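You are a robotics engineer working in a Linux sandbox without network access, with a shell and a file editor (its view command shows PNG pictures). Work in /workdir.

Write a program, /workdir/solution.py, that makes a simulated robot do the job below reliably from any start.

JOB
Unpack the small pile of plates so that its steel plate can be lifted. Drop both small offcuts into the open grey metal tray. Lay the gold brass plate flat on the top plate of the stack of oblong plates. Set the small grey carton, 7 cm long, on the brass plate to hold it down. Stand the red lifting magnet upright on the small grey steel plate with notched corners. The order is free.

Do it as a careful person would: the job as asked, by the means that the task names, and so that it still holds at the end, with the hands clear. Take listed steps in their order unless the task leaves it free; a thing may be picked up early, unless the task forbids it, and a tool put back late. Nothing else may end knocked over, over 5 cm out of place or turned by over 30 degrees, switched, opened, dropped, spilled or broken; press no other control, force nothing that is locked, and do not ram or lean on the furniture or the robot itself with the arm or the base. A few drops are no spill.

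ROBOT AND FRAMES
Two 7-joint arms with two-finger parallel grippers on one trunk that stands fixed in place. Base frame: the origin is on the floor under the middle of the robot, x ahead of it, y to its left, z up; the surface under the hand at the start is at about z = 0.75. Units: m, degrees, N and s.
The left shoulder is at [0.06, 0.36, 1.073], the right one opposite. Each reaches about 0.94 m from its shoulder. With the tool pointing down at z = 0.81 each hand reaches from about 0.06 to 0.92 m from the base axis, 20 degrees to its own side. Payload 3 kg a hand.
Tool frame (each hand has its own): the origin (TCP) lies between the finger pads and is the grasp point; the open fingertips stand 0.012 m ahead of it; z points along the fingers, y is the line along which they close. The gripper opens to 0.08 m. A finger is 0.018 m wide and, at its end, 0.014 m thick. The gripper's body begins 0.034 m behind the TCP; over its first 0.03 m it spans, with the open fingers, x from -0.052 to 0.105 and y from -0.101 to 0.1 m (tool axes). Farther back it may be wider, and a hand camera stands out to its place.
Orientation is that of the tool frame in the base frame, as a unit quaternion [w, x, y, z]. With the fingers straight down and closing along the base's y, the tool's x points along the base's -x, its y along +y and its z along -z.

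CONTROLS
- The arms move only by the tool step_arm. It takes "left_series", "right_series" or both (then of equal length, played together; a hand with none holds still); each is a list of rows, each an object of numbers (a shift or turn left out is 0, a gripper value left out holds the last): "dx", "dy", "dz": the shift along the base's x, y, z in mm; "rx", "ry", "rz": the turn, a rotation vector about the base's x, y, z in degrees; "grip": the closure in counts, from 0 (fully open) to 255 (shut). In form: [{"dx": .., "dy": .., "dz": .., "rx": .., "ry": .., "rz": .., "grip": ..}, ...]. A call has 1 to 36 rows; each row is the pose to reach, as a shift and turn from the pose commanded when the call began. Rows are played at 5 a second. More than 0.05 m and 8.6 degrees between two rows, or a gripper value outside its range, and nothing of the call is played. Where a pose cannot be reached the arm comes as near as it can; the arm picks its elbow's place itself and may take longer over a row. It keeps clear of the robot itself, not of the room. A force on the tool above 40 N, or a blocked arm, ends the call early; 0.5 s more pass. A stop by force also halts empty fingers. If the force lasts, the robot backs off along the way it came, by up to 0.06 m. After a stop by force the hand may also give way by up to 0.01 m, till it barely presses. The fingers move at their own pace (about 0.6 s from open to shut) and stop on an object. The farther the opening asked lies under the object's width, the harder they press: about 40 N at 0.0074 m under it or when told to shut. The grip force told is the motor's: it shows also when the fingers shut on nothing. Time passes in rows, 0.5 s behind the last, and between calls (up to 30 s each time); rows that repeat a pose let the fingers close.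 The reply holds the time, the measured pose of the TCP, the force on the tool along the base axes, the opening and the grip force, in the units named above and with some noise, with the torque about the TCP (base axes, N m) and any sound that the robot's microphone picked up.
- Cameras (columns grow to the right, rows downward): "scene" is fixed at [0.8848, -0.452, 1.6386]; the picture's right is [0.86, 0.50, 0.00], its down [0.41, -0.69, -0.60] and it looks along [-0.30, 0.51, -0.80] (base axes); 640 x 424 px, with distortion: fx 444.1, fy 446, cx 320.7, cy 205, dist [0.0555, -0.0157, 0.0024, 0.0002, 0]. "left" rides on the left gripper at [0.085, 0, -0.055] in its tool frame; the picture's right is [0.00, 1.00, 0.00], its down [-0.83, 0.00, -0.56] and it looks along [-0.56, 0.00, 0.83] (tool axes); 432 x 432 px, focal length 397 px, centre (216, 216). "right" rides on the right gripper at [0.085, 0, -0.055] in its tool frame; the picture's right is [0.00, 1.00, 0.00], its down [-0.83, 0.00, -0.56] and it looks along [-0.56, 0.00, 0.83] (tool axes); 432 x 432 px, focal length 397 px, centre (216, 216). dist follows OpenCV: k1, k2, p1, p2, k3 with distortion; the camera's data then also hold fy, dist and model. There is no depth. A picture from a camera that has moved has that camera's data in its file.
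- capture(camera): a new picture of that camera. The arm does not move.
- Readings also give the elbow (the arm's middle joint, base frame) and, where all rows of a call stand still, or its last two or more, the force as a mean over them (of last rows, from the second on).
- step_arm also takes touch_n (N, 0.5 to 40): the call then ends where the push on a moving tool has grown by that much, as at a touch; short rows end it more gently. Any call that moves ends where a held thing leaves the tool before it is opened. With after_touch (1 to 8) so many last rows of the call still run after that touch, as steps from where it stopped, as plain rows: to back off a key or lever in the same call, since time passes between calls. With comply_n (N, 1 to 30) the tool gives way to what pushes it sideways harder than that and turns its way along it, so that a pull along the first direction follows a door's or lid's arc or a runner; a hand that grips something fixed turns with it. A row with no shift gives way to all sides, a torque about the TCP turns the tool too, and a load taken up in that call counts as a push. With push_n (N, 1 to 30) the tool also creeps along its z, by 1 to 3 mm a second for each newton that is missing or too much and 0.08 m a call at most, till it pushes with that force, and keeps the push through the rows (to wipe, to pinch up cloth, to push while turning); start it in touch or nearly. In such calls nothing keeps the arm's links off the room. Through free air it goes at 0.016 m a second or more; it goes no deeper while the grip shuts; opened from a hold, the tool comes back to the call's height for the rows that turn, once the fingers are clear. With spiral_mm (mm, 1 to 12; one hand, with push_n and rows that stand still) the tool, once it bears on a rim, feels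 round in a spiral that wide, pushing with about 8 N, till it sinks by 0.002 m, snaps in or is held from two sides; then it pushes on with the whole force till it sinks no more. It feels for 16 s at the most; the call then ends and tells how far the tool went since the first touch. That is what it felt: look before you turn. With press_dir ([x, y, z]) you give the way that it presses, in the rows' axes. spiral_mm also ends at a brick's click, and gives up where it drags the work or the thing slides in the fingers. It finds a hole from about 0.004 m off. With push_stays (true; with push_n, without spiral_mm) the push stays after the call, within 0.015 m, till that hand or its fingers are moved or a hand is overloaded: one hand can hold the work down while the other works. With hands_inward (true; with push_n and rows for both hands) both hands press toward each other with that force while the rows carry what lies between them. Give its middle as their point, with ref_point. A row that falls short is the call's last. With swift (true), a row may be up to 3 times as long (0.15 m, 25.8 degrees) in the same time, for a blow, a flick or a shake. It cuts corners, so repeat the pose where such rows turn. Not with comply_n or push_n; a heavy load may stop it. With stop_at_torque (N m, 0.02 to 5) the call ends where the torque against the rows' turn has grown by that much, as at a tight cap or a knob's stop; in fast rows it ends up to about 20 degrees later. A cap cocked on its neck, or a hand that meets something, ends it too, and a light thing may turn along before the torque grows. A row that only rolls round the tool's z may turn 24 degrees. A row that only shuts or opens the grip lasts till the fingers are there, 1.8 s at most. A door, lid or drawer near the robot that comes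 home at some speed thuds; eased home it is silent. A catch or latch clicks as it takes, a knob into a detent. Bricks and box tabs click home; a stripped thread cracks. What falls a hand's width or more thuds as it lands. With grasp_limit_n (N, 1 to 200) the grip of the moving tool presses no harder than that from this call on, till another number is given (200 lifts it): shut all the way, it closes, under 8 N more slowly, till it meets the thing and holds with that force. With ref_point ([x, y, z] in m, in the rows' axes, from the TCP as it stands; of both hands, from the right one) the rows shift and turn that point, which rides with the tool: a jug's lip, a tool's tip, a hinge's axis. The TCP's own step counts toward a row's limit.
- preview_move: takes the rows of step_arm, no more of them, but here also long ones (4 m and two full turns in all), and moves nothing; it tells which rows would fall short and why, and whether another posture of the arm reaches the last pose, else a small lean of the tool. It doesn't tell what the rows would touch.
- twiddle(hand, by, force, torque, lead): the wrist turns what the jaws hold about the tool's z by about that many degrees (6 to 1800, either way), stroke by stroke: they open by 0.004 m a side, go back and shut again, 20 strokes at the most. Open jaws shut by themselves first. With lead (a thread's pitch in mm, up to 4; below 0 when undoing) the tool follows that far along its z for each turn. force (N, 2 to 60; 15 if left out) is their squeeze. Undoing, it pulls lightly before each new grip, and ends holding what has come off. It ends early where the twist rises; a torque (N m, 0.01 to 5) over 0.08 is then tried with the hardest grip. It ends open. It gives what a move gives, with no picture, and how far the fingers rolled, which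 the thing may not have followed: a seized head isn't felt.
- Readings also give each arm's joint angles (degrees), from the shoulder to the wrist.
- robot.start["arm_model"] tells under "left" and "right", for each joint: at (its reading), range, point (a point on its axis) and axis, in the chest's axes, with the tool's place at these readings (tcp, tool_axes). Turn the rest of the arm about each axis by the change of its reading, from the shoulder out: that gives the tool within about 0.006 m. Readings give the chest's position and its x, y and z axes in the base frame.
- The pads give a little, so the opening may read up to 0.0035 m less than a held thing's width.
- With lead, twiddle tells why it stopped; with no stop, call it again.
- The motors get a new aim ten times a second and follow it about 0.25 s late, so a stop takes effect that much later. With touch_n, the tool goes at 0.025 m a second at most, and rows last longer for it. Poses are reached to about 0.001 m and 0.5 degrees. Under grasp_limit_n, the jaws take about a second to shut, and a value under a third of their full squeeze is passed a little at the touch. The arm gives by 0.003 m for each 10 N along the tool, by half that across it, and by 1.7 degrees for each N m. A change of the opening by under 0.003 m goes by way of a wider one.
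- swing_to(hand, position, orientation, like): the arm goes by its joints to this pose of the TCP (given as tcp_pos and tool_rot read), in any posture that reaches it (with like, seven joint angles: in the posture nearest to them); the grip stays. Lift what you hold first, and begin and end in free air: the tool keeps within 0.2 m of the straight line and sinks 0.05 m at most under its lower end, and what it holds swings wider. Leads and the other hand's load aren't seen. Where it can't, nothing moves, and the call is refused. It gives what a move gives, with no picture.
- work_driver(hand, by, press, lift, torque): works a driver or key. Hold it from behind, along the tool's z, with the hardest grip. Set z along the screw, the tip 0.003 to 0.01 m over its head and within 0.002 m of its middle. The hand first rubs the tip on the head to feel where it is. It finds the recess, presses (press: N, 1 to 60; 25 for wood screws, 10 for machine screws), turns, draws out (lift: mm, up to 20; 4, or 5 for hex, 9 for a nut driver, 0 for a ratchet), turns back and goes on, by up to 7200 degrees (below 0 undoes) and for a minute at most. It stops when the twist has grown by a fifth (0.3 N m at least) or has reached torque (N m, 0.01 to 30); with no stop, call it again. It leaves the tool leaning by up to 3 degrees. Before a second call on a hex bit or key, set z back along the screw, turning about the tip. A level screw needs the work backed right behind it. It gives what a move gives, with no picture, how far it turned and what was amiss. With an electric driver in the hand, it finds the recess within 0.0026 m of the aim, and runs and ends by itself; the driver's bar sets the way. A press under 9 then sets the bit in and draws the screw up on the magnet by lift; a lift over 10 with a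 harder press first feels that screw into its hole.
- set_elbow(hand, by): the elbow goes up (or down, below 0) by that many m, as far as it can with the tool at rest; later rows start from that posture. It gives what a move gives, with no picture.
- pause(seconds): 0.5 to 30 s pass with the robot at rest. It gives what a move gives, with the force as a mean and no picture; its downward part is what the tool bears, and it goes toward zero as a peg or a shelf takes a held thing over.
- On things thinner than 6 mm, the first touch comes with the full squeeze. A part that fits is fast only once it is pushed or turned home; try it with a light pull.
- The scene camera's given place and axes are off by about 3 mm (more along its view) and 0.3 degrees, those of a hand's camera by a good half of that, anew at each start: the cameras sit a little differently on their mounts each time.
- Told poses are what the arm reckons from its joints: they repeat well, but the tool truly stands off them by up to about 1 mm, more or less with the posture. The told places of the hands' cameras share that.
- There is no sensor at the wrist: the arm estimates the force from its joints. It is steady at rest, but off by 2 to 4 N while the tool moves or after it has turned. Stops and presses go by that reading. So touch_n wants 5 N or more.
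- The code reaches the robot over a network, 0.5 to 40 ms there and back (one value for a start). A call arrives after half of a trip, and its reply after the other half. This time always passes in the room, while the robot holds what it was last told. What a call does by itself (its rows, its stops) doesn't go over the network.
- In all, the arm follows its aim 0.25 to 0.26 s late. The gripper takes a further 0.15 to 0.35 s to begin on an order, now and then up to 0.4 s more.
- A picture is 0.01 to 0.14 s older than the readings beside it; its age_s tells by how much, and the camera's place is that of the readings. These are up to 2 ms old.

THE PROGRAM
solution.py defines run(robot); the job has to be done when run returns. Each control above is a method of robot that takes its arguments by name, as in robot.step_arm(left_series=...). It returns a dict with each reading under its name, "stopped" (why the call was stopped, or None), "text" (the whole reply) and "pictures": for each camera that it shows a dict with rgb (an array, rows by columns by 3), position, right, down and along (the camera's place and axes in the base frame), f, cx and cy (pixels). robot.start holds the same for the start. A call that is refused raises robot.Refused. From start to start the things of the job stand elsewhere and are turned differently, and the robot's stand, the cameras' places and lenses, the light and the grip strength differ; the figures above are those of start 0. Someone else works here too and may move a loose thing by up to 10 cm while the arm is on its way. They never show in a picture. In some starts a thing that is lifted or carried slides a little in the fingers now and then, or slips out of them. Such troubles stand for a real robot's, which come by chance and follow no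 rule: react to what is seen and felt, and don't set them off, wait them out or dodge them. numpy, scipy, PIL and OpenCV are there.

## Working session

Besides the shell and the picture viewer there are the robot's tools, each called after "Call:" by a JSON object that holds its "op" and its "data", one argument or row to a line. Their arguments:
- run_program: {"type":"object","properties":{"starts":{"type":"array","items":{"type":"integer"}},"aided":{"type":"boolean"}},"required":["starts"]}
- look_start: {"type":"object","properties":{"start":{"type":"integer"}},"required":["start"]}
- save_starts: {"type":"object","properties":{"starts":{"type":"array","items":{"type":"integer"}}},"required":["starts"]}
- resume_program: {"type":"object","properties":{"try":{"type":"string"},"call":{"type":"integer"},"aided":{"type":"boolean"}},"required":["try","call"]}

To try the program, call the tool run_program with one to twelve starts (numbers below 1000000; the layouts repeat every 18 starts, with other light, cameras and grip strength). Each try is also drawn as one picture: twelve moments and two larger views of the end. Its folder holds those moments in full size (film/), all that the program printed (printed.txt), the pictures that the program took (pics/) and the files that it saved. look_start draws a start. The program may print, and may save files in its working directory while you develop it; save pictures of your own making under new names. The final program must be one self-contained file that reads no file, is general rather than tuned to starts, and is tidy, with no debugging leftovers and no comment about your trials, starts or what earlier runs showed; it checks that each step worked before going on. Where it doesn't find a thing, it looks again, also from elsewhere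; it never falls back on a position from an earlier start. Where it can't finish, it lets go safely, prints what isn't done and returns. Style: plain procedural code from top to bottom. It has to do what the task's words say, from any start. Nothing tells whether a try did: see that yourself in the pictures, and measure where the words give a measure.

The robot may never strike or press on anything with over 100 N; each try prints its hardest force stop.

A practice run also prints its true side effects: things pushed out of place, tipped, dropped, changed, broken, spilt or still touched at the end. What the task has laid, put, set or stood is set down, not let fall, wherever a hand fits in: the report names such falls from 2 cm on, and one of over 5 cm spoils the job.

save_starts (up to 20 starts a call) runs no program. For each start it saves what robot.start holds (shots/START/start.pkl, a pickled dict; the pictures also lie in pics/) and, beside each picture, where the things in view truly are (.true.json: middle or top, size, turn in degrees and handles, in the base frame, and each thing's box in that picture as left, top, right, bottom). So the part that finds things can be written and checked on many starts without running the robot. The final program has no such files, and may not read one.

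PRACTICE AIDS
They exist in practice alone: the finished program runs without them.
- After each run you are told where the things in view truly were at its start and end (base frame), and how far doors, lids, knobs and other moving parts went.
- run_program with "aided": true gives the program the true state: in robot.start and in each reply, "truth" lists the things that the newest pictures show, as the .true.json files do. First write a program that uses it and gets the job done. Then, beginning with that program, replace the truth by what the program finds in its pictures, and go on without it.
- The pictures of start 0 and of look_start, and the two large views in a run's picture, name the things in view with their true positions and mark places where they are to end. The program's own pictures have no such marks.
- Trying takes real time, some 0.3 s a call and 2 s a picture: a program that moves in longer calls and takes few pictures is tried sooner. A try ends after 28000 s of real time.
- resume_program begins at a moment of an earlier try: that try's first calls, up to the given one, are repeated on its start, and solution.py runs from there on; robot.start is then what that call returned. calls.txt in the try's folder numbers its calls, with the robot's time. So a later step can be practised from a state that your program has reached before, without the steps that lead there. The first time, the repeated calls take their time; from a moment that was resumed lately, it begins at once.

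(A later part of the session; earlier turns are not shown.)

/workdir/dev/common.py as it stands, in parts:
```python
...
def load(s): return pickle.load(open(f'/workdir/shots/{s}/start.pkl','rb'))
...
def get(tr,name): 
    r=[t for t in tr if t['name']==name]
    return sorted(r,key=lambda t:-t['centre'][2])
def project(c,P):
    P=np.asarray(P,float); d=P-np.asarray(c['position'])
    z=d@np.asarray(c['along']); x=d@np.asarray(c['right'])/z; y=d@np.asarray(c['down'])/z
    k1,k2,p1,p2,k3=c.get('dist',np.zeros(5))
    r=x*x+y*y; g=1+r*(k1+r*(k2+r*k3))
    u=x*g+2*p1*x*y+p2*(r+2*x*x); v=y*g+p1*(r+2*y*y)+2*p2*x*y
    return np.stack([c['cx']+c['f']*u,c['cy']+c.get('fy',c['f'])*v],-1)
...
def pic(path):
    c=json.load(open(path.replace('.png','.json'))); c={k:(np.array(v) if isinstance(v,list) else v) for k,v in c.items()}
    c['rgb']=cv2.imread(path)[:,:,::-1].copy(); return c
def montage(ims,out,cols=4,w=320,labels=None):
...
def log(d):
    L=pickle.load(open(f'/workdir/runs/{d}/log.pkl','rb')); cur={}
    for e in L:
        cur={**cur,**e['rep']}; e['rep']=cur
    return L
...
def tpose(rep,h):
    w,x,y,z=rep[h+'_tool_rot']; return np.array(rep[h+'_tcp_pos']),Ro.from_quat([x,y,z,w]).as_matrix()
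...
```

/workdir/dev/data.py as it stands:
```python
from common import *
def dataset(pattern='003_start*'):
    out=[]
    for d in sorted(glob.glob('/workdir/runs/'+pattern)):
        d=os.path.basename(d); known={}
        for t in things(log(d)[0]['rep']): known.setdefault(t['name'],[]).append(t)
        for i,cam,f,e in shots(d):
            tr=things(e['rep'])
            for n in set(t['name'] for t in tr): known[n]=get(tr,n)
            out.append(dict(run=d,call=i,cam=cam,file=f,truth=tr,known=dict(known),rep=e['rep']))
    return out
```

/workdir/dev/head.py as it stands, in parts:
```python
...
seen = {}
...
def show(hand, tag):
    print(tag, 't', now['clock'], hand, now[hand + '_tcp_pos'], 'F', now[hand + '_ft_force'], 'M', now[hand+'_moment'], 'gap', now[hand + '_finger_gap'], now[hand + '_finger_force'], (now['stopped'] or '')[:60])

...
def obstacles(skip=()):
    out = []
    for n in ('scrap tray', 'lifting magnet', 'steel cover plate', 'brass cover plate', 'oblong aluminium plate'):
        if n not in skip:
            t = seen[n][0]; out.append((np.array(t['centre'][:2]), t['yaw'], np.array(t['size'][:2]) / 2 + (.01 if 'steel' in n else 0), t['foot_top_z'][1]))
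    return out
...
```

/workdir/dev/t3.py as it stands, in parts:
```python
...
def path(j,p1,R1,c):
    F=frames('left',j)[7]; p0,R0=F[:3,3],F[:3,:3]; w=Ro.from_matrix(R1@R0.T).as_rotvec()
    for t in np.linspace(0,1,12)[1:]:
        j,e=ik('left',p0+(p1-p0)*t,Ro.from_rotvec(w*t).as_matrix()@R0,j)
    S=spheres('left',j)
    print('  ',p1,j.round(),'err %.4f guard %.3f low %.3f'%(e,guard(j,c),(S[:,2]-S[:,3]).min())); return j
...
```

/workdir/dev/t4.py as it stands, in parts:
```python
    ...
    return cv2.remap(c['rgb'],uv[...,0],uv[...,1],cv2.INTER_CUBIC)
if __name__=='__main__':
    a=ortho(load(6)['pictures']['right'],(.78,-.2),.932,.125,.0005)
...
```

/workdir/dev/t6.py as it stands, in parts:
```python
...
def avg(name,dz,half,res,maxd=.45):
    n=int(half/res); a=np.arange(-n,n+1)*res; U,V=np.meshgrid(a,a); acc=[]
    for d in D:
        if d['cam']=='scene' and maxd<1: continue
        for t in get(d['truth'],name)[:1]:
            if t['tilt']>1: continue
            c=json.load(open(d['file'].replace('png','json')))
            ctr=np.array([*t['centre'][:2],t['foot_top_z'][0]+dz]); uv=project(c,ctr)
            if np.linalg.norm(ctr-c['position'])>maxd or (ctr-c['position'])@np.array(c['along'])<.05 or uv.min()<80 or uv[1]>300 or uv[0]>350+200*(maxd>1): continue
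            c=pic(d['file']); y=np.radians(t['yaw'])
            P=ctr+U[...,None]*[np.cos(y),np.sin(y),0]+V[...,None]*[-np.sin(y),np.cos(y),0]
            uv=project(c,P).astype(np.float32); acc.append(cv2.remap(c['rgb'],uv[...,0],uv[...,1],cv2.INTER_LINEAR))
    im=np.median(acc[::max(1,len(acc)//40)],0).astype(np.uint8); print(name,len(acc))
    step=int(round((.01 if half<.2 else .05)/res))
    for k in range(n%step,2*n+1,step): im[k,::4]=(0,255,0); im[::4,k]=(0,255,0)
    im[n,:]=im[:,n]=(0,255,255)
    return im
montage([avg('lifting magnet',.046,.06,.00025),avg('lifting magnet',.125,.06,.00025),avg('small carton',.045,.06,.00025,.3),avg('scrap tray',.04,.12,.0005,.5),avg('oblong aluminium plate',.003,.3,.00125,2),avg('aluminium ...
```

View /workdir/dev/o.png

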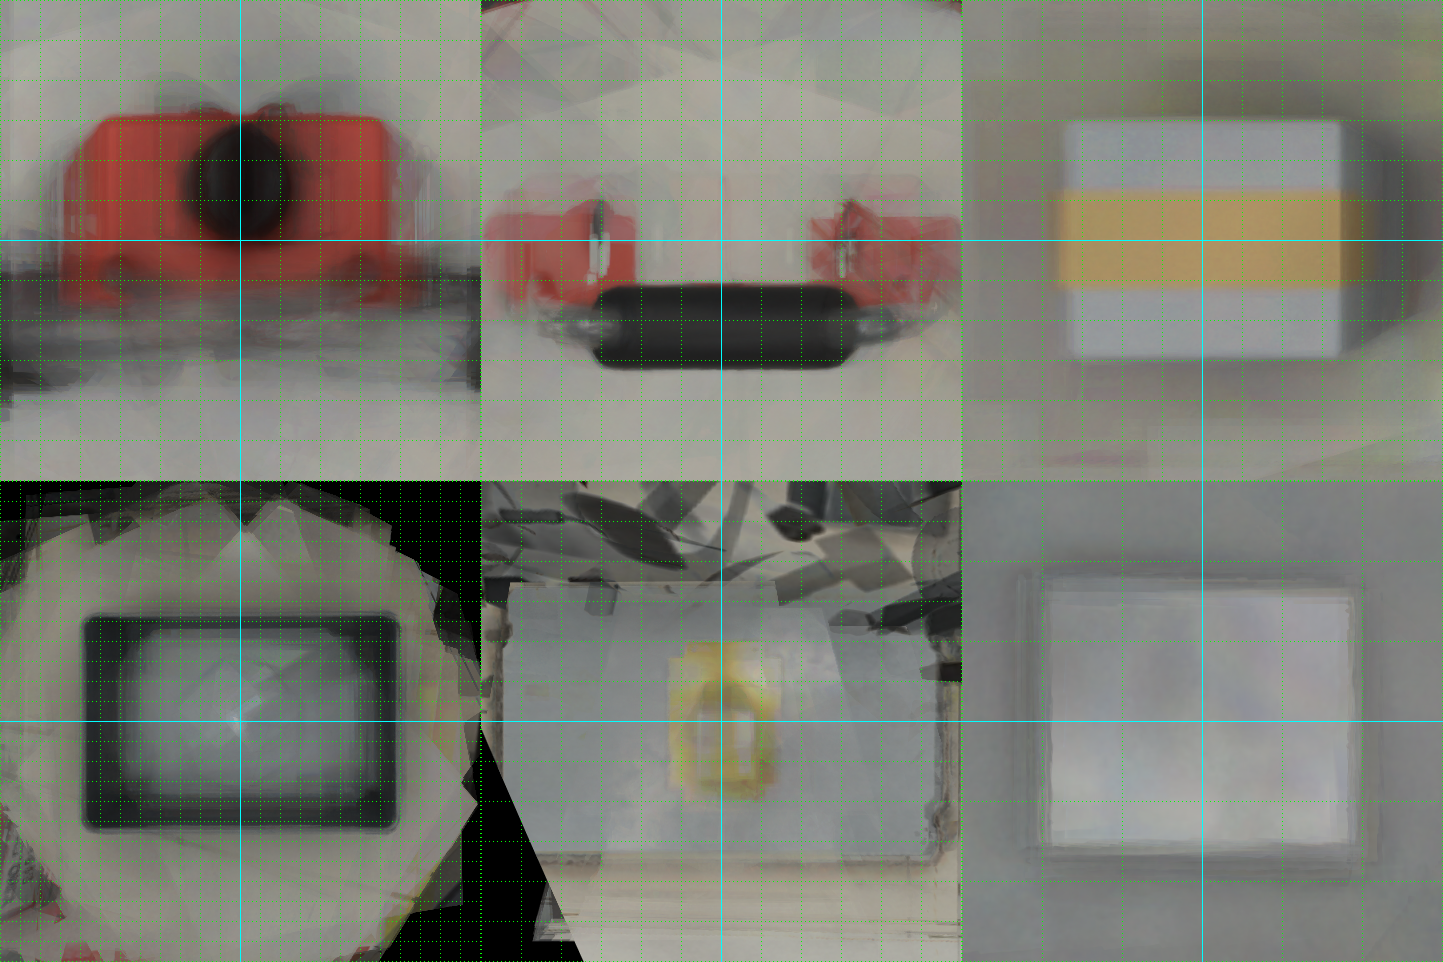

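```bash
cd /workdir/dev; cat > vis.py <<'E'
import cv2
import numpy as np

TABLE = 0.75


def outline(length, width, height, notch=0.0, shift=0.0):
    """Edges (height, u0, v0, u1, v1) of a rectangle, with notched corners if asked."""
    a, b = length / 2, width / 2
    edges = []
    for s in (-1, 1):
        edges.append((height, notch - a, s * b + shift, a - notch, s * b + shift))
        edges.append((height, s * a, notch - b + shift, s * a, b - notch + shift))
        for t in (-1, 1) if notch else ():
            u, v = s * (a - notch), t * (b - notch)
            edges += [(height, u, v, s * a, v), (height, u, v, u, t * b)]
    return edges


RED, GOLD, WARM, DARK, SHOWN = 3, 4, 5, 6, 7
LOOKS = {
    'offcut': dict(edges=outline(0.0395, 0.0335, 0.003), patches=[], period=180, cell=0.0015, step=7.5),
    'brass': dict(edges=outline(0.2, 0.14, 0.001, 0.02), patches=[(GOLD, 0.2, 0.001, -0.08, -0.065, 0.08, 0.065)], period=180, cell=0.003, step=4),
    'steel': dict(edges=outline(0.2, 0.14, 0.0015, 0.02), patches=[], period=180, cell=0.003, step=4),
    'stack': dict(edges=outline(0.548, 0.33, 0.027), patches=[], period=180, cell=0.005, step=2),
    'tray': dict(edges=outline(0.158, 0.108, 0.04), patches=[(DARK, 0.2, 0.04, -0.075, -0.051, 0.075, -0.042), (DARK, 0.2, 0.04, -0.075, 0.042, 0.075, 0.051), (DARK, 0.2, 0.04, -0.076, -0.05, -0.067, 0.05), (DARK, 0.2, 0.04, 0.067, -0.05, 0.076, 0.05), (DARK, -0.8, 0.04, -0.11, -0.085, 0.11, 0.085)], period=180, cell=0.003, step=5),
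    'carton': dict(edges=outline(0.069, 0.059, 0.045) + outline(0.069, 0.025, 0.045)[::2], patches=[(WARM, 0.6, 0.045, -0.033, -0.01, 0.033, 0.01), (WARM, -0.3, 0.045, -0.033, 0.015, 0.033, 0.027), (WARM, -0.3, 0.045, -0.033, -0.027, 0.033, -0.015)], period=180, cell=0.002, step=6),
    'magnet': dict(edges=outline(0.074, 0.047, 0.046) + outline(0.06, 0.021, 0.125, shift=0.0295),
                   patches=[(RED, 0.25, 0.046, -0.035, -0.021, -0.018, 0.012), (RED, 0.25, 0.046, 0.018, -0.021, 0.035, 0.012), (RED, -0.2, 0.05, -0.009, -0.015, 0.009, 0.004), (DARK, 0.15, 0.125, -0.028, 0.021, 0.028, 0.038)], period=360, cell=0.0025, step=7.5),
}


def spin2(deg):
    c, s = np.cos(np.radians(deg)), np.sin(np.radians(deg))
    return np.array([[c, -s], [s, c]])


def prepare(shot, gap=None):
    """A picture as layers (colour, colour cues, what is shown) with its projection."""
    lens = np.array([[shot['f'], 0, shot['cx'] - 0.5], [0, shot.get('fy', shot['f']), shot['cy'] - 0.5], [0, 0, 1]])
    rgb = np.asarray(shot['rgb'], np.float32)
    shown = np.ones(rgb.shape[:2], np.float32)
    if 'dist' in shot:
        rgb, shown = (cv2.undistort(a, lens, np.asarray(shot['dist'], float)) for a in (rgb, shown))
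    if gap is not None:
        axes = np.array([[0, 1, 0], [-0.827, 0, -0.562], [-0.562, 0, 0.827]])
        for s in (-1, 1):
            finger = np.array([[x, s * (gap / 2 + y), z] for x in (-0.011, 0.011) for y, z in ((-0.003, 0.014), (0.016, 0.014), (0, -0.02), (0.03, -0.02))])
            q = (finger - [0.085, 0, -0.055]) @ axes.T @ lens.T
            cv2.fillConvexPoly(shown, cv2.convexHull((q[:, :2] / q[:, 2:]).astype(np.int32)), 0)
    tone = np.log(rgb + 20)
    r, g, b = np.moveaxis(cv2.GaussianBlur(tone, (0, 0), 0.7), 2, 0)
    cues = [(r - g - 0.7 * np.maximum(g - b, 0) - 0.15) / 0.25, (g - b - 0.2) / 0.2, (r - b + 0.2) / 0.7, (np.percentile(g, 70) - g - 0.3) / 0.5]
    layers = np.dstack([tone, np.clip(np.dstack(cues), 0, 1), shown]).astype(np.float32)
    axes = np.array([shot['right'], shot['down'], shot['along']], float)
    return dict(layers=layers, eye=np.asarray(shot['position'], float), view=lens @ axes, f=shot['f'])


def box_mean(total, box, cell, pad, n):
    u0, u1 = sorted(pad + int(round(u / cell)) for u in box[0::2])
    v0, v1 = sorted(pad + int(round(v / cell)) for v in box[1::2])
    rows = total[v1 + 1:v1 + 1 + n] - total[v0:v0 + n]
    return (rows[:, u1 + 1:u1 + 1 + n] - rows[:, u0:u0 + n]) / ((u1 - u0 + 1) * (v1 - v0 + 1))


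def plan_view(picture, middle, yaw, cell, half):
    """Layers of a picture on a level grid; the first two tell of edges along u and along v."""
    u, v = cell * np.c_[spin2(yaw).T, [0, 0]]
    warp = picture['view'] @ np.column_stack([u, v, middle - half * (u + v) - picture['eye']])
    size = (2 * half + 1,) * 2
    maps = [m for part in picture['parts'] for m in cv2.split(cv2.warpPerspective(part, warp, size, flags=cv2.INTER_LINEAR | cv2.WARP_INVERSE_MAP))]
    shown = cv2.erode((maps[SHOWN] > 0.99).astype(np.float32), np.ones((5, 5)))
    slope, smooth = np.array([-0.5, 0, 0.5]), np.array([1, 2, 2, 2, 1]) / 8
    dv, du = (np.sqrt(sum(cv2.sepFilter2D(m, -1, *k) ** 2 for m in maps[:3]) / 3) * shown for k in ((smooth, slope), (slope, smooth)))
    strongest = 0.008 + cv2.dilate(np.maximum(du, dv), np.ones((5, 5)))
    maps[0], maps[1] = np.maximum(dv - du, 0) / strongest, np.maximum(du - dv, 0) / strongest
    return [m * shown for m in maps]


def match(pictures, looks, middle, reach, yaws, cell):
    """Best matches (score, x, y, yaw) of a thing on the level of middle, for each yaw."""
    boxes = [e[1:] for e in looks['edges']] + [p[3:] for p in looks['patches']]
    pad, span = int(np.abs(boxes).max() / cell) + 4, int(reach / cell)
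    n = 2 * span + 1
    soft = []
    for p in pictures:
        blur = np.clip(0.5 * cell * p['f'] / np.linalg.norm(middle - p['eye']), 0.5, 4)
        soft.append(dict(p, parts=[cv2.GaussianBlur(p['layers'][..., k:k + 4], (0, 0), blur) for k in (0, 4)]))
    found = []
    for yaw in yaws:
        score = np.zeros((n, n))
        for height in {e[0] for e in looks['edges']} | {p[2] for p in looks['patches']}:
            views = [plan_view(p, middle + [0, 0, height], yaw, cell, span + pad) for p in soft]
            totals = {k: cv2.integral(sum(v[k] for v in views)) for k in {0, 1, SHOWN} | {p[0] for p in looks['patches']}}
            items = [(int(e[1] == e[3]), None, *e) for e in looks['edges']] + looks['patches']
            for layer, weight, level, *box in items:
                if level == height:
                    mean = box_mean(totals[layer], box, cell, pad, n) / np.maximum(box_mean(totals[SHOWN], box, cell, pad, n), 0.7)
                    score += weight * mean if weight else np.sqrt(np.abs(mean)) / len(looks['edges'])
        peaks = np.argwhere(score >= cv2.dilate(score, np.ones((15, 15))))
        for v, u in peaks[np.argsort(-score[tuple(peaks.T)])[:8]]:
            found.append((score[v, u], *(middle[:2] + spin2(yaw) @ [u - span, v - span] * cell), yaw))
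    return sorted(found, reverse=True)


def detect(pictures, kind, middle, reach, count=1, allowed=None):
    looks = LOOKS[kind]
    middle = np.asarray(middle, float)
    cell, step = looks['cell'], looks['step']
    rough, things = [], []
    for score, x, y, yaw in match(pictures, looks, middle, reach, np.arange(0, looks['period'], step), cell):
        if len(rough) < count and all(np.hypot(x - a, y - b) > 0.025 for a, b, _ in rough) and (allowed is None or allowed([x, y])):
            rough.append((x, y, yaw))
    for x, y, yaw in rough:
        score, x, y, yaw = match(pictures, looks, np.array([x, y, middle[2]]), 3 * cell, yaw + step * np.linspace(-1, 1, 11), cell / 2)[0]
        things.append(dict(kind=kind, at=np.array([x, y, middle[2]]), yaw=yaw, score=score))
    return sorted(things, key=lambda t: -t['score'])
E
cat > ev.py <<'E'
from data import *
import sys,time,importlib
import vis as V
NAME={'offcut':'aluminium offcut','brass':'brass cover plate','steel':'steel cover plate','stack':'oblong aluminium plate','tray':'scrap tray','carton':'small carton','magnet':'lifting magnet'}
def tpos(kind,t):
    p=np.array([*t['centre'][:2],.75 if kind=='stack' else t['foot_top_z'][0]])
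    if kind=='magnet': p[:2]+=V.spin2(t['yaw'])@[0,-.0075]
    return p
def inview(c,kind,t):
    p=tpos(kind,t); E=V.LOOKS[kind]['edges']
    P=np.array([[*(p[:2]+V.spin2(t['yaw'])@e[k:k+2]),p[2]+e[0]] for e in E for k in (1,3)])
    if ((P-c['position'])@np.array(c['along'])).min()<.03: return False
    uv=project(c,P); W,H=(640,424) if 'dist' in c else (432,400)
    return ((uv[:,0]>3)&(uv[:,0]<W-3)&(uv[:,1]>3)&(uv[:,1]<H-3)).mean()>(.6 if kind=='stack' else .99)
def one(a):
    kind,d,t=a; c=pic(d['file']); P=V.prepare(c,None if d['cam']=='scene' else d['rep'][d['cam']+'_finger_gap'])
    p=tpos(kind,t); t0=time.time(); r=V.detect([P],kind,p+[.031,-.022,0],.13,3); dt=time.time()-t0
    allt=[tpos(kind,q) for q in get(d['truth'],NAME[kind])]
    good=[q for q in r if np.linalg.norm(q['at']-p)<.02]; bad=[q for q in r if min(np.linalg.norm((q['at']-w)[:2]) for w in allt)>=.02]
    per=V.LOOKS[kind]['period'] if kind!='offcut' else 90
    g=good[0] if good else None
    return dict(id=d['run'][9:]+'/'+os.path.basename(d['file'])[:-4],cam=d['cam'],dist=np.linalg.norm(p-c['position']),z=p[2],s=g['score'] if g else 0,e=np.linalg.norm(g['at']-p)*1000 if g else np.nan,a=abs((g['yaw']-t['yaw']+per/2)%per-per/2) if g else np.nan,b=bad[0]['score'] if bad else 0,dt=dt)
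if __name__=='__main__':
    from multiprocessing import Pool
    cv2.setNumThreads(1); D=dataset()
    for kind in sys.argv[1:]:
        jobs=[]; seen=set()
        for d in D:
            c=json.load(open(d['file'].replace('png','json')))
            for t in get(d['truth'],NAME[kind])[:2 if kind=='offcut' else 1]:
                z=tpos(kind,t)[2]
                if t['tilt']>1 or min(abs(z-q) for q in (.75,.777,.886,.931))>.0016 or not inview(c,kind,t): continue
                if kind in('steel','carton') and d['known']['brass cover plate'][0]['centre'][2]>.79: continue
                key=(d['run'],tuple(np.round(np.array(c['position'])/.02)),tuple(np.round(np.array(t['centre'])/.02)))
                if key not in seen: seen.add(key); jobs.append((kind,d,t))
        with Pool(2) as p: R=p.map(one,jobs)
        for nm,f in (('scene',lambda r:r['cam']=='scene'),('far',lambda r:r['cam']!='scene' and r['dist']>.27),('near',lambda r:r['dist']<=.27)):
            Q=[r for r in R if f(r)]
            if not Q: continue
            pc=lambda k,q:np.nanpercentile([r[k] for r in Q],q).round(2)
            print(kind,nm,len(Q),'score',pc('s',[0,10,50]),'false',pc('b',[50,90,100]),'mm',pc('e',[50,90,100]),'deg',pc('a',[50,90,100]),'t',pc('dt',50))
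            print('    ',' '.join('%s(%.2f/%.2f d%.2f)'%(r['id'],r['s'],r['b'],r['dist']) for r in Q if r['s']<r['b']+.04)[:600])
E
time python3 ev.py offcut brass steel stack tray carton magnet
```

```text
offcut scene 26 score [0.   0.57 0.67] false [0.48 0.57 0.61] mm [ 9.07 14.21 16.87] deg [1.  2.  3.5] t 0.11
     10/010_scene(0.00/0.61 d1.11)
offcut far 58 score [0.   0.   0.79] false [0.51 0.59 0.65] mm [ 2.32  6.   11.88] deg [0.5 1.  3. ] t 0.11
     1/009_right(0.00/0.39 d0.85) 10/009_right(0.00/0.37 d0.85) 13/009_right(0.00/0.38 d0.88) 17/002_left(0.00/0.45 d0.44) 17/009_right(0.00/0.39 d0.89) 2/009_right(0.59/0.65 d0.68) 5/012_left(0.00/0.51 d0.47) 7/036_left(0.00/0.52 d0.46) 9/009_right(0.00/0.41 d0.87)
offcut near 63 score [0.   0.54 0.74] false [0.52 0.6  0.68] mm [2.25 5.36 8.34] deg [0.5 2.5 5.5] t 0.13
     1/033_left(0.00/0.57 d0.11) 10/032_left(0.00/0.67 d0.11) 13/033_left(0.56/0.55 d0.11) 17/054_left(0.00/0.68 d0.11) 2/055_left(0.55/0.59 d0.11) 3/033_left(0.54/0.60 d0.11) 4/020_left(0.56/0.57 d0.11) 4/032_left(0.00/0.58 d0.11) 5/032_left(0.00/0.55 d0.11) 6/028_left(0.62/0.66 d0.11) 8/018_left(0.57/0.55 d0.17) 9/049_left(0.00/0.59 d0.11)
brass scene 23 score [0.52 0.77 0.9 ] false [0.59 0.64 0.67] mm [ 8.51 15.21 17.68] deg [0.  0.8 0.8] t 0.17
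     
brass far 27 score [0.65 0.8  0.92] false [0.61 0.64 0.65] mm [2.06 3.64 5.1 ] deg [0.  0.  0.8] t 0.19
     
steel scene 12 score [0.57 0.59 0.7 ] false [0.47 0.5  0.55] mm [ 7.8  14.01 18.3 ] deg [0.4 0.4 1.2] t 0.14
     
steel far 26 score [0.66 0.67 0.73] false [0.47 0.49 0.5 ] mm [1.75 3.2  3.35] deg [0.4 0.4 0.4] t 0.15
     
stack scene 12 score [0.6  0.63 0.7 ] false [0.61 0.63 0.65] mm [11.74 14.57 17.46] deg [0.4 0.4 0.8] t 0.22
     10/010_scene(0.63/0.60 d1.25) 17/010_scene(0.60/0.61 d1.35)
tray scene 12 score [0.   0.08 1.02] false [0.9  1.05 1.09] mm [ 9.66 16.86 17.12] deg [1. 1. 1.] t 0.13
     1/010_scene(0.83/0.91 d1.34) 17/010_scene(0.79/0.86 d1.24) 3/010_scene(0.00/1.09 d1.19) 4/010_scene(0.00/0.62 d1.31) 7/010_scene(1.03/1.06 d1.19)
tray far 17 score [0.   0.52 1.11] false [0.75 0.84 0.89] mm [3.3  5.09 6.41] deg [0. 1. 1.] t 0.16
     3/164_right(0.00/0.76 d0.41) 4/146_right(0.00/0.65 d0.51)
tray near 1 score [1.24 1.24 1.24] false [0.76 0.76 0.76] mm [1.74 1.74 1.74] deg [0. 0. 0.] t 0.17
     
carton scene 35 score [0.   0.75 1.08] false [0.66 0.89 0.99] mm [ 9.   16.15 18.79] deg [0.  0.6 6.6] t 0.12
     10/166_scene(0.00/0.64 d1.23) 17/134_scene(0.00/0.53 d1.33) 6/119_scene(0.00/0.54 d1.27) 7/110_scene(0.65/0.63 d1.31)
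carton far 29 score [0.   1.12 1.19] false [0.69 0.98 1.01] mm [1.28 3.16 4.12] deg [0.5 0.6 1.2] t 0.14
     4/157_right(0.00/0.82 d0.73)
carton near 66 score [0.96 1.11 1.2 ] false [0.7  1.01 1.09] mm [1.41 3.16 5.72] deg [0.  1.2 2.4] t 0.14
     
magnet scene 22 score [0.   0.73 1.06] false [0.8  0.87 1.16] mm [ 8.95 14.34 17.46] deg [  2.   10.5 171.5] t 0.25
     1/010_scene(0.72/1.16 d1.32) 4/010_scene(0.00/0.53 d1.56) 7/010_scene(0.81/0.83 d1.48)
magnet far 62 score [0.88 1.05 1.14] false [0.74 0.8  0.87] mm [ 2.89  5.27 12.96] deg [1.  2.5 4. ] t 0.28
     
magnet near 20 score [1.06 1.07 1.1 ] false [0.72 0.81 0.83] mm [2.96 5.8  7.16] deg [1.  2.5 3.5] t 0.3
     
real	0m50.938s
user	1m34.859s
sys	0m1.712s
```

```bash
cd /workdir/dev; cat > show.py <<'E'
from common import *
import sys
ids=sys.argv[3:]
montage([pic(glob.glob('/workdir/runs/%s/pics/%s.png'%((i.split('/')[0] if 'start' in i else '003_start'+i.split('/')[0]),i.split('/')[1]))[0])['rgb'] for i in ids],'o.png',int(sys.argv[1]),int(sys.argv[2]),ids)
E
rm o.png; python3 show.py 4 360 17/002_left 5/012_left 7/036_left 1/033_left 10/032_left 17/054_left 4/032_left 8/018_left
```

```text
(no output)
```

View /workdir/dev/o.png

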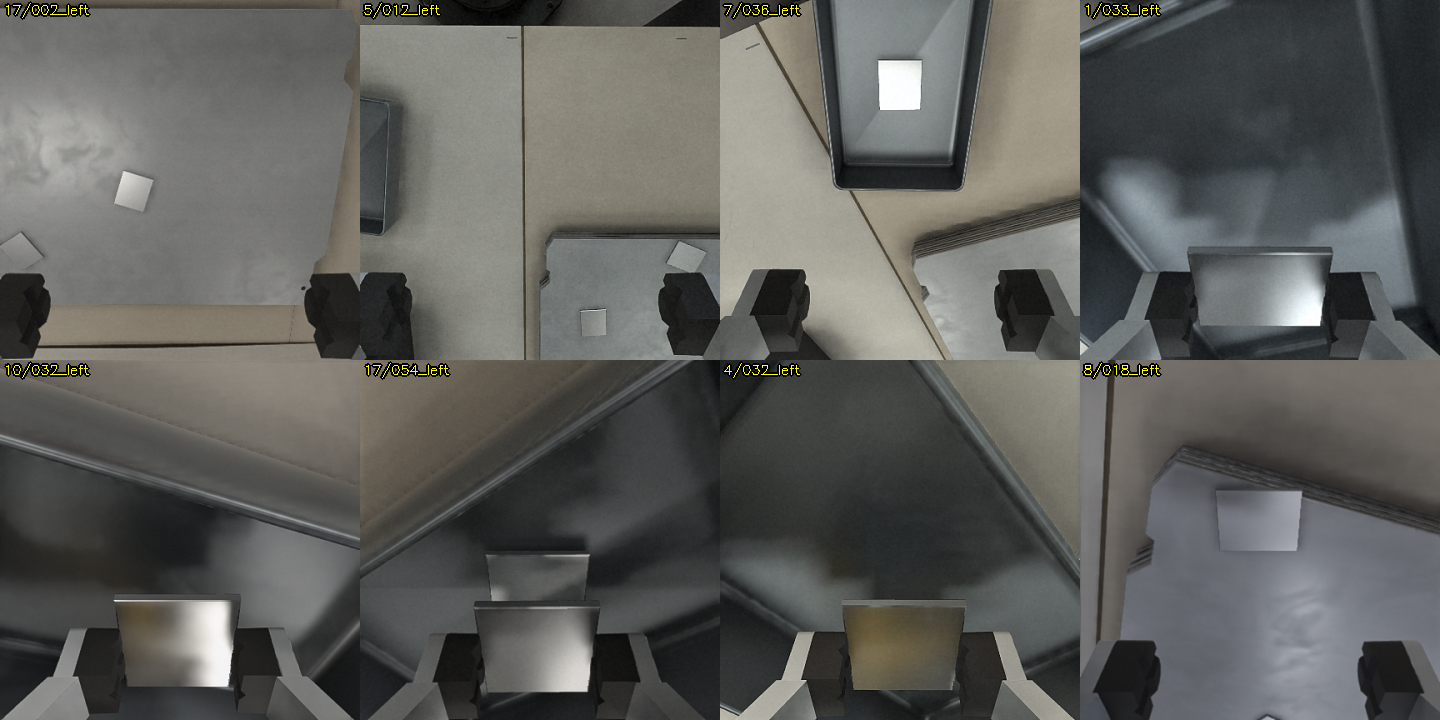

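```bash
cd /workdir/dev; python3 - <<'E'
s=open('vis.py').read()
s=s.replace("RED, GOLD, WARM, DARK, SHOWN = 3, 4, 5, 6, 7","import os, json\nK = dict(g0=.004, tol=.7, eps=.03, ridge=1., perp=1., along=7, fine=.5); K.update(json.loads(os.environ.get('K', '{}')))\nRED, GOLD, WARM, DARK, SHOWN = 2, 3, 4, 5, 6")
s=s.replace("layers = np.dstack([tone, ","layers = np.dstack([tone.mean(2), 0.5 * (r - b), ")
a=s.index("    slope, smooth ="); b=s.index("    return [m * shown for m in maps]")
s=s[:a]+'''    slope, smooth = np.array([-0.5, 0, 0.5]), np.ones(K['along']) / K['along']
    dv, du = (cv2.magnitude(*(cv2.sepFilter2D(m, -1, *k) for m in maps[:2])) * shown for k in ((smooth, slope), (slope, smooth)))
    for k, (across, along, way) in enumerate(((dv, du, 1), (du, dv, -1))):
        wide, narrow = np.ones((7, 1)[::way]), np.ones((3, 1)[::way])
        clutter = np.maximum(K['ridge'] * cv2.morphologyEx(across, cv2.MORPH_OPEN, wide), K['perp'] * along)
        edge = np.maximum(across - clutter, 0) / (K['g0'] + cv2.dilate(across, np.ones((5, 1)[::way])))
        maps[k] = (1 - K['tol']) * edge + K['tol'] * cv2.dilate(edge, narrow)
'''+s[b:]
s=s.replace("        score = np.zeros((n, n))\n","        score, outlined = np.zeros((2, n, n))\n")
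s=s.replace("                    score += weight * mean if weight else np.sqrt(np.abs(mean)) / len(looks['edges'])\n","                    if weight:\n                        score += weight * mean\n                    else:\n                        outlined += np.log(mean + K['eps'])\n        score += np.exp(outlined / len(looks['edges']))\n")
s=s.replace("11), cell / 2)[0]","11), cell * K['fine'])[0]")
open('vis.py','w').write(s)
s=open('ev.py').read()
s=s.replace("(432,400)","(432,400 if np.linalg.norm(p-c['position'])<.15 else 325)")
s=s.replace("                key=(d['run']","                if any(d['rep'][h+'_finger_force']>5 and np.linalg.norm(tpose(d['rep'],h)[0]-t['centre'])<.03 for h in ('left','right')): continue\n                if d['cam']!='scene' and np.linalg.norm(np.array(c['position'])-t['centre'])>.6: continue\n                key=(d['run']")
s=s.replace("            print('    ',' '.join","            if not os.environ.get('Q'): print('    ',' '.join")
open('ev.py','w').write(s)
E
export Q=1; for k in '{}' '{"g0":0.008}' '{"g0":0.015}' '{"g0":0.008,"tol":0.3}' '{"g0":0.008,"fine":0.7}' '{"g0":0.008,"perp":1.5}' '{"g0":0.008,"along":11}'; do echo $k; K=$k python3 ev.py offcut | cut -c1-112; done
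```

```text
{}
offcut scene 26 score [0.   0.24 0.39] false [0.19 0.24 0.37] mm [ 8.98 12.91 16.88] deg [0.5 2.5 4.5] t 0.09
offcut far 29 score [0.   0.68 0.85] false [0.31 0.37 0.44] mm [2.02 4.07 6.3 ] deg [0.5 1.  2.5] t 0.1
offcut near 53 score [0.28 0.57 0.74] false [0.3  0.36 0.4 ] mm [1.77 3.09 7.09] deg [1.  2.  9.5] t 0.11
{"g0":0.008}
offcut scene 26 score [0.   0.2  0.34] false [0.15 0.2  0.34] mm [ 9.56 12.91 16.21] deg [1.  2.3 3.5] t 0.1
offcut far 29 score [0.   0.64 0.83] false [0.26 0.31 0.38] mm [2.   3.87 4.37] deg [0.5 1.  2. ] t 0.11
offcut near 53 score [0.27 0.54 0.72] false [0.26 0.31 0.36] mm [1.77 3.09 7.09] deg [1.  2.  9.5] t 0.12
{"g0":0.015}
offcut scene 26 score [0.   0.16 0.28] false [0.13 0.17 0.3 ] mm [ 9.56 12.91 16.21] deg [1.  1.8 3.5] t 0.09
offcut far 29 score [0.   0.57 0.79] false [0.21 0.27 0.31] mm [2.   3.77 4.37] deg [0.5 1.  2. ] t 0.11
offcut near 53 score [0.25 0.5  0.68] false [0.21 0.27 0.32] mm [1.77 3.09 7.09] deg [1.  2.  9.5] t 0.11
{"g0":0.008,"tol":0.3}
offcut scene 26 score [0.   0.18 0.31] false [0.14 0.19 0.31] mm [ 8.98 12.97 16.61] deg [1.  1.5 5. ] t 0.09
offcut far 29 score [0.   0.57 0.79] false [0.23 0.29 0.33] mm [1.96 3.8  9.24] deg [0.5 1.  1. ] t 0.11
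offcut near 53 score [0.3  0.42 0.64] false [0.24 0.27 0.33] mm [1.87 3.38 8.34] deg [1. 2. 5.] t 0.12
{"g0":0.008,"fine":0.7}
offcut scene 26 score [0.   0.3  0.48] false [0.21 0.28 0.36] mm [ 8.74 13.85 16.21] deg [0.5 1.6 4. ] t 0.1
offcut far 29 score [0.   0.63 0.78] false [0.31 0.35 0.4 ] mm [2.12 3.69 4.17] deg [0.5 1.5 2.5] t 0.11
offcut near 53 score [0.37 0.6  0.7 ] false [0.29 0.33 0.39] mm [1.96 3.18 6.37] deg [1. 2. 8.] t 0.12
{"g0":0.008,"perp":1.5}
offcut scene 26 score [0.   0.18 0.32] false [0.14 0.19 0.29] mm [ 8.98 12.91 16.63] deg [0.5 2.3 3.5] t 0.1
offcut far 29 score [0.  0.6 0.8] false [0.21 0.28 0.33] mm [2.03 3.87 4.37] deg [0.5 1.  1. ] t 0.11
offcut near 53 score [0.25 0.51 0.68] false [0.23 0.28 0.34] mm [1.77 3.09 7.09] deg [1.  2.  9.5] t 0.12
{"g0":0.008,"along":11}
offcut scene 26 score [0.   0.2  0.34] false [0.15 0.21 0.26] mm [ 8.96 12.72 16.61] deg [1.  2.5 4.5] t 0.1
offcut far 29 score [0.   0.65 0.82] false [0.25 0.3  0.38] mm [2.   3.87 4.37] deg [0.5 1.  2. ] t 0.11
offcut near 53 score [0.24 0.51 0.72] false [0.26 0.3  0.37] mm [1.78 3.09 8.  ] deg [ 1.  2. 13.] t 0.12
```

```bash
cd /workdir/dev; sed -i 's/K = dict(g0=.004, tol=.7, eps=.03, ridge=1., perp=1., along=7, fine=.5)/K = dict(g0=.008, tol=.7, eps=.03, ridge=1., perp=1.5, along=7, fine=.65)/' vis.py; python3 - <<'E'
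s=open('ev.py').read()
s=s.replace("    return dict(id=","""    im=c['rgb'].copy()
    for q in r[:1]: draw(im,c,q)
    return dict(im=im,id=""")
s=s.replace("def one(a):","""def draw(im,c,q,col=(255,0,255)):
    for e in V.LOOKS[q['kind']]['edges']:
        P=np.array([[*(q['at'][:2]+V.spin2(q['yaw'])@(np.array(e[1:3])*t+np.array(e[3:5])*(1-t))),q['at'][2]+e[0]] for t in np.linspace(0,1,4)])
        for u in project(c,P): cv2.circle(im,tuple(int(x) for x in np.clip(u,-1e4,1e4)),2,col,-1)
def one(a):""")
s=s.replace("D=dataset()","D=dataset(); W=[]")
s=s.replace("        for nm,f in","        W+=sorted([r for r in R if r['cam']!='scene'],key=lambda r:r['s'])[:int(os.environ.get('N',5))]\n        for nm,f in")
s+="    montage([r['im'] for r in W],'o.png',5,290,['%s %.2f/%.2f'%(r['id'],r['s'],r['b']) for r in W])\n"
open('ev.py','w').write(s)
E
rm o.png; Q=1 python3 ev.py offcut brass tray carton magnet | cut -c1-112
```

```text
offcut scene 26 score [0.   0.27 0.41] false [0.18 0.24 0.3 ] mm [ 8.8  12.72 16.21] deg [1.  2.3 3.5] t 0.09
offcut far 29 score [0.   0.6  0.78] false [0.24 0.32 0.37] mm [2.14 3.74 4.17] deg [0.5  1.15 2.5 ] t 0.1
offcut near 53 score [0.29 0.52 0.66] false [0.24 0.3  0.36] mm [1.98 3.19 6.38] deg [1.  2.  9.5] t 0.11
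brass scene 23 score [0.   0.49 0.7 ] false [0.31 0.37 0.39] mm [ 9.17 15.65 17.51] deg [0.  0.8 1.6] t 0.13
brass far 26 score [0.73 0.73 0.77] false [0.38 0.41 0.42] mm [2.23 4.27 6.4 ] deg [0.  0.8 0.8] t 0.14
tray scene 12 score [0.   0.56 0.88] false [0.71 0.87 0.88] mm [ 7.28 16.45 16.74] deg [1. 1. 1.] t 0.11
tray far 11 score [0.   0.61 1.  ] false [0.52 0.59 0.62] mm [2.76 4.62 5.09] deg [0. 1. 1.] t 0.12
tray near 1 score [1.18 1.18 1.18] false [0.47 0.47 0.47] mm [1.84 1.84 1.84] deg [1. 1. 1.] t 0.11
carton scene 35 score [0.   0.38 0.78] false [0.36 0.6  0.68] mm [ 9.14 16.57 17.78] deg [ 0.    1.56 13.8 ] t 0
carton far 28 score [1.08 1.11 1.14] false [0.47 0.84 0.88] mm [1.28 3.14 4.05] deg [0.6 0.6 1.2] t 0.12
carton near 40 score [0.97 1.02 1.17] false [0.5  0.8  0.88] mm [1.64 3.   3.61] deg [0.   0.66 1.2 ] t 0.12
magnet scene 22 score [0.   0.46 0.77] false [0.51 0.59 0.87] mm [ 8.48 16.73 17.89] deg [  6.5  16.5 176. ] t 0
magnet far 56 score [0.68 0.87 0.94] false [0.51 0.58 0.63] mm [2.24 5.42 7.41] deg [ 4.5  6.5 27. ] t 0.29
```

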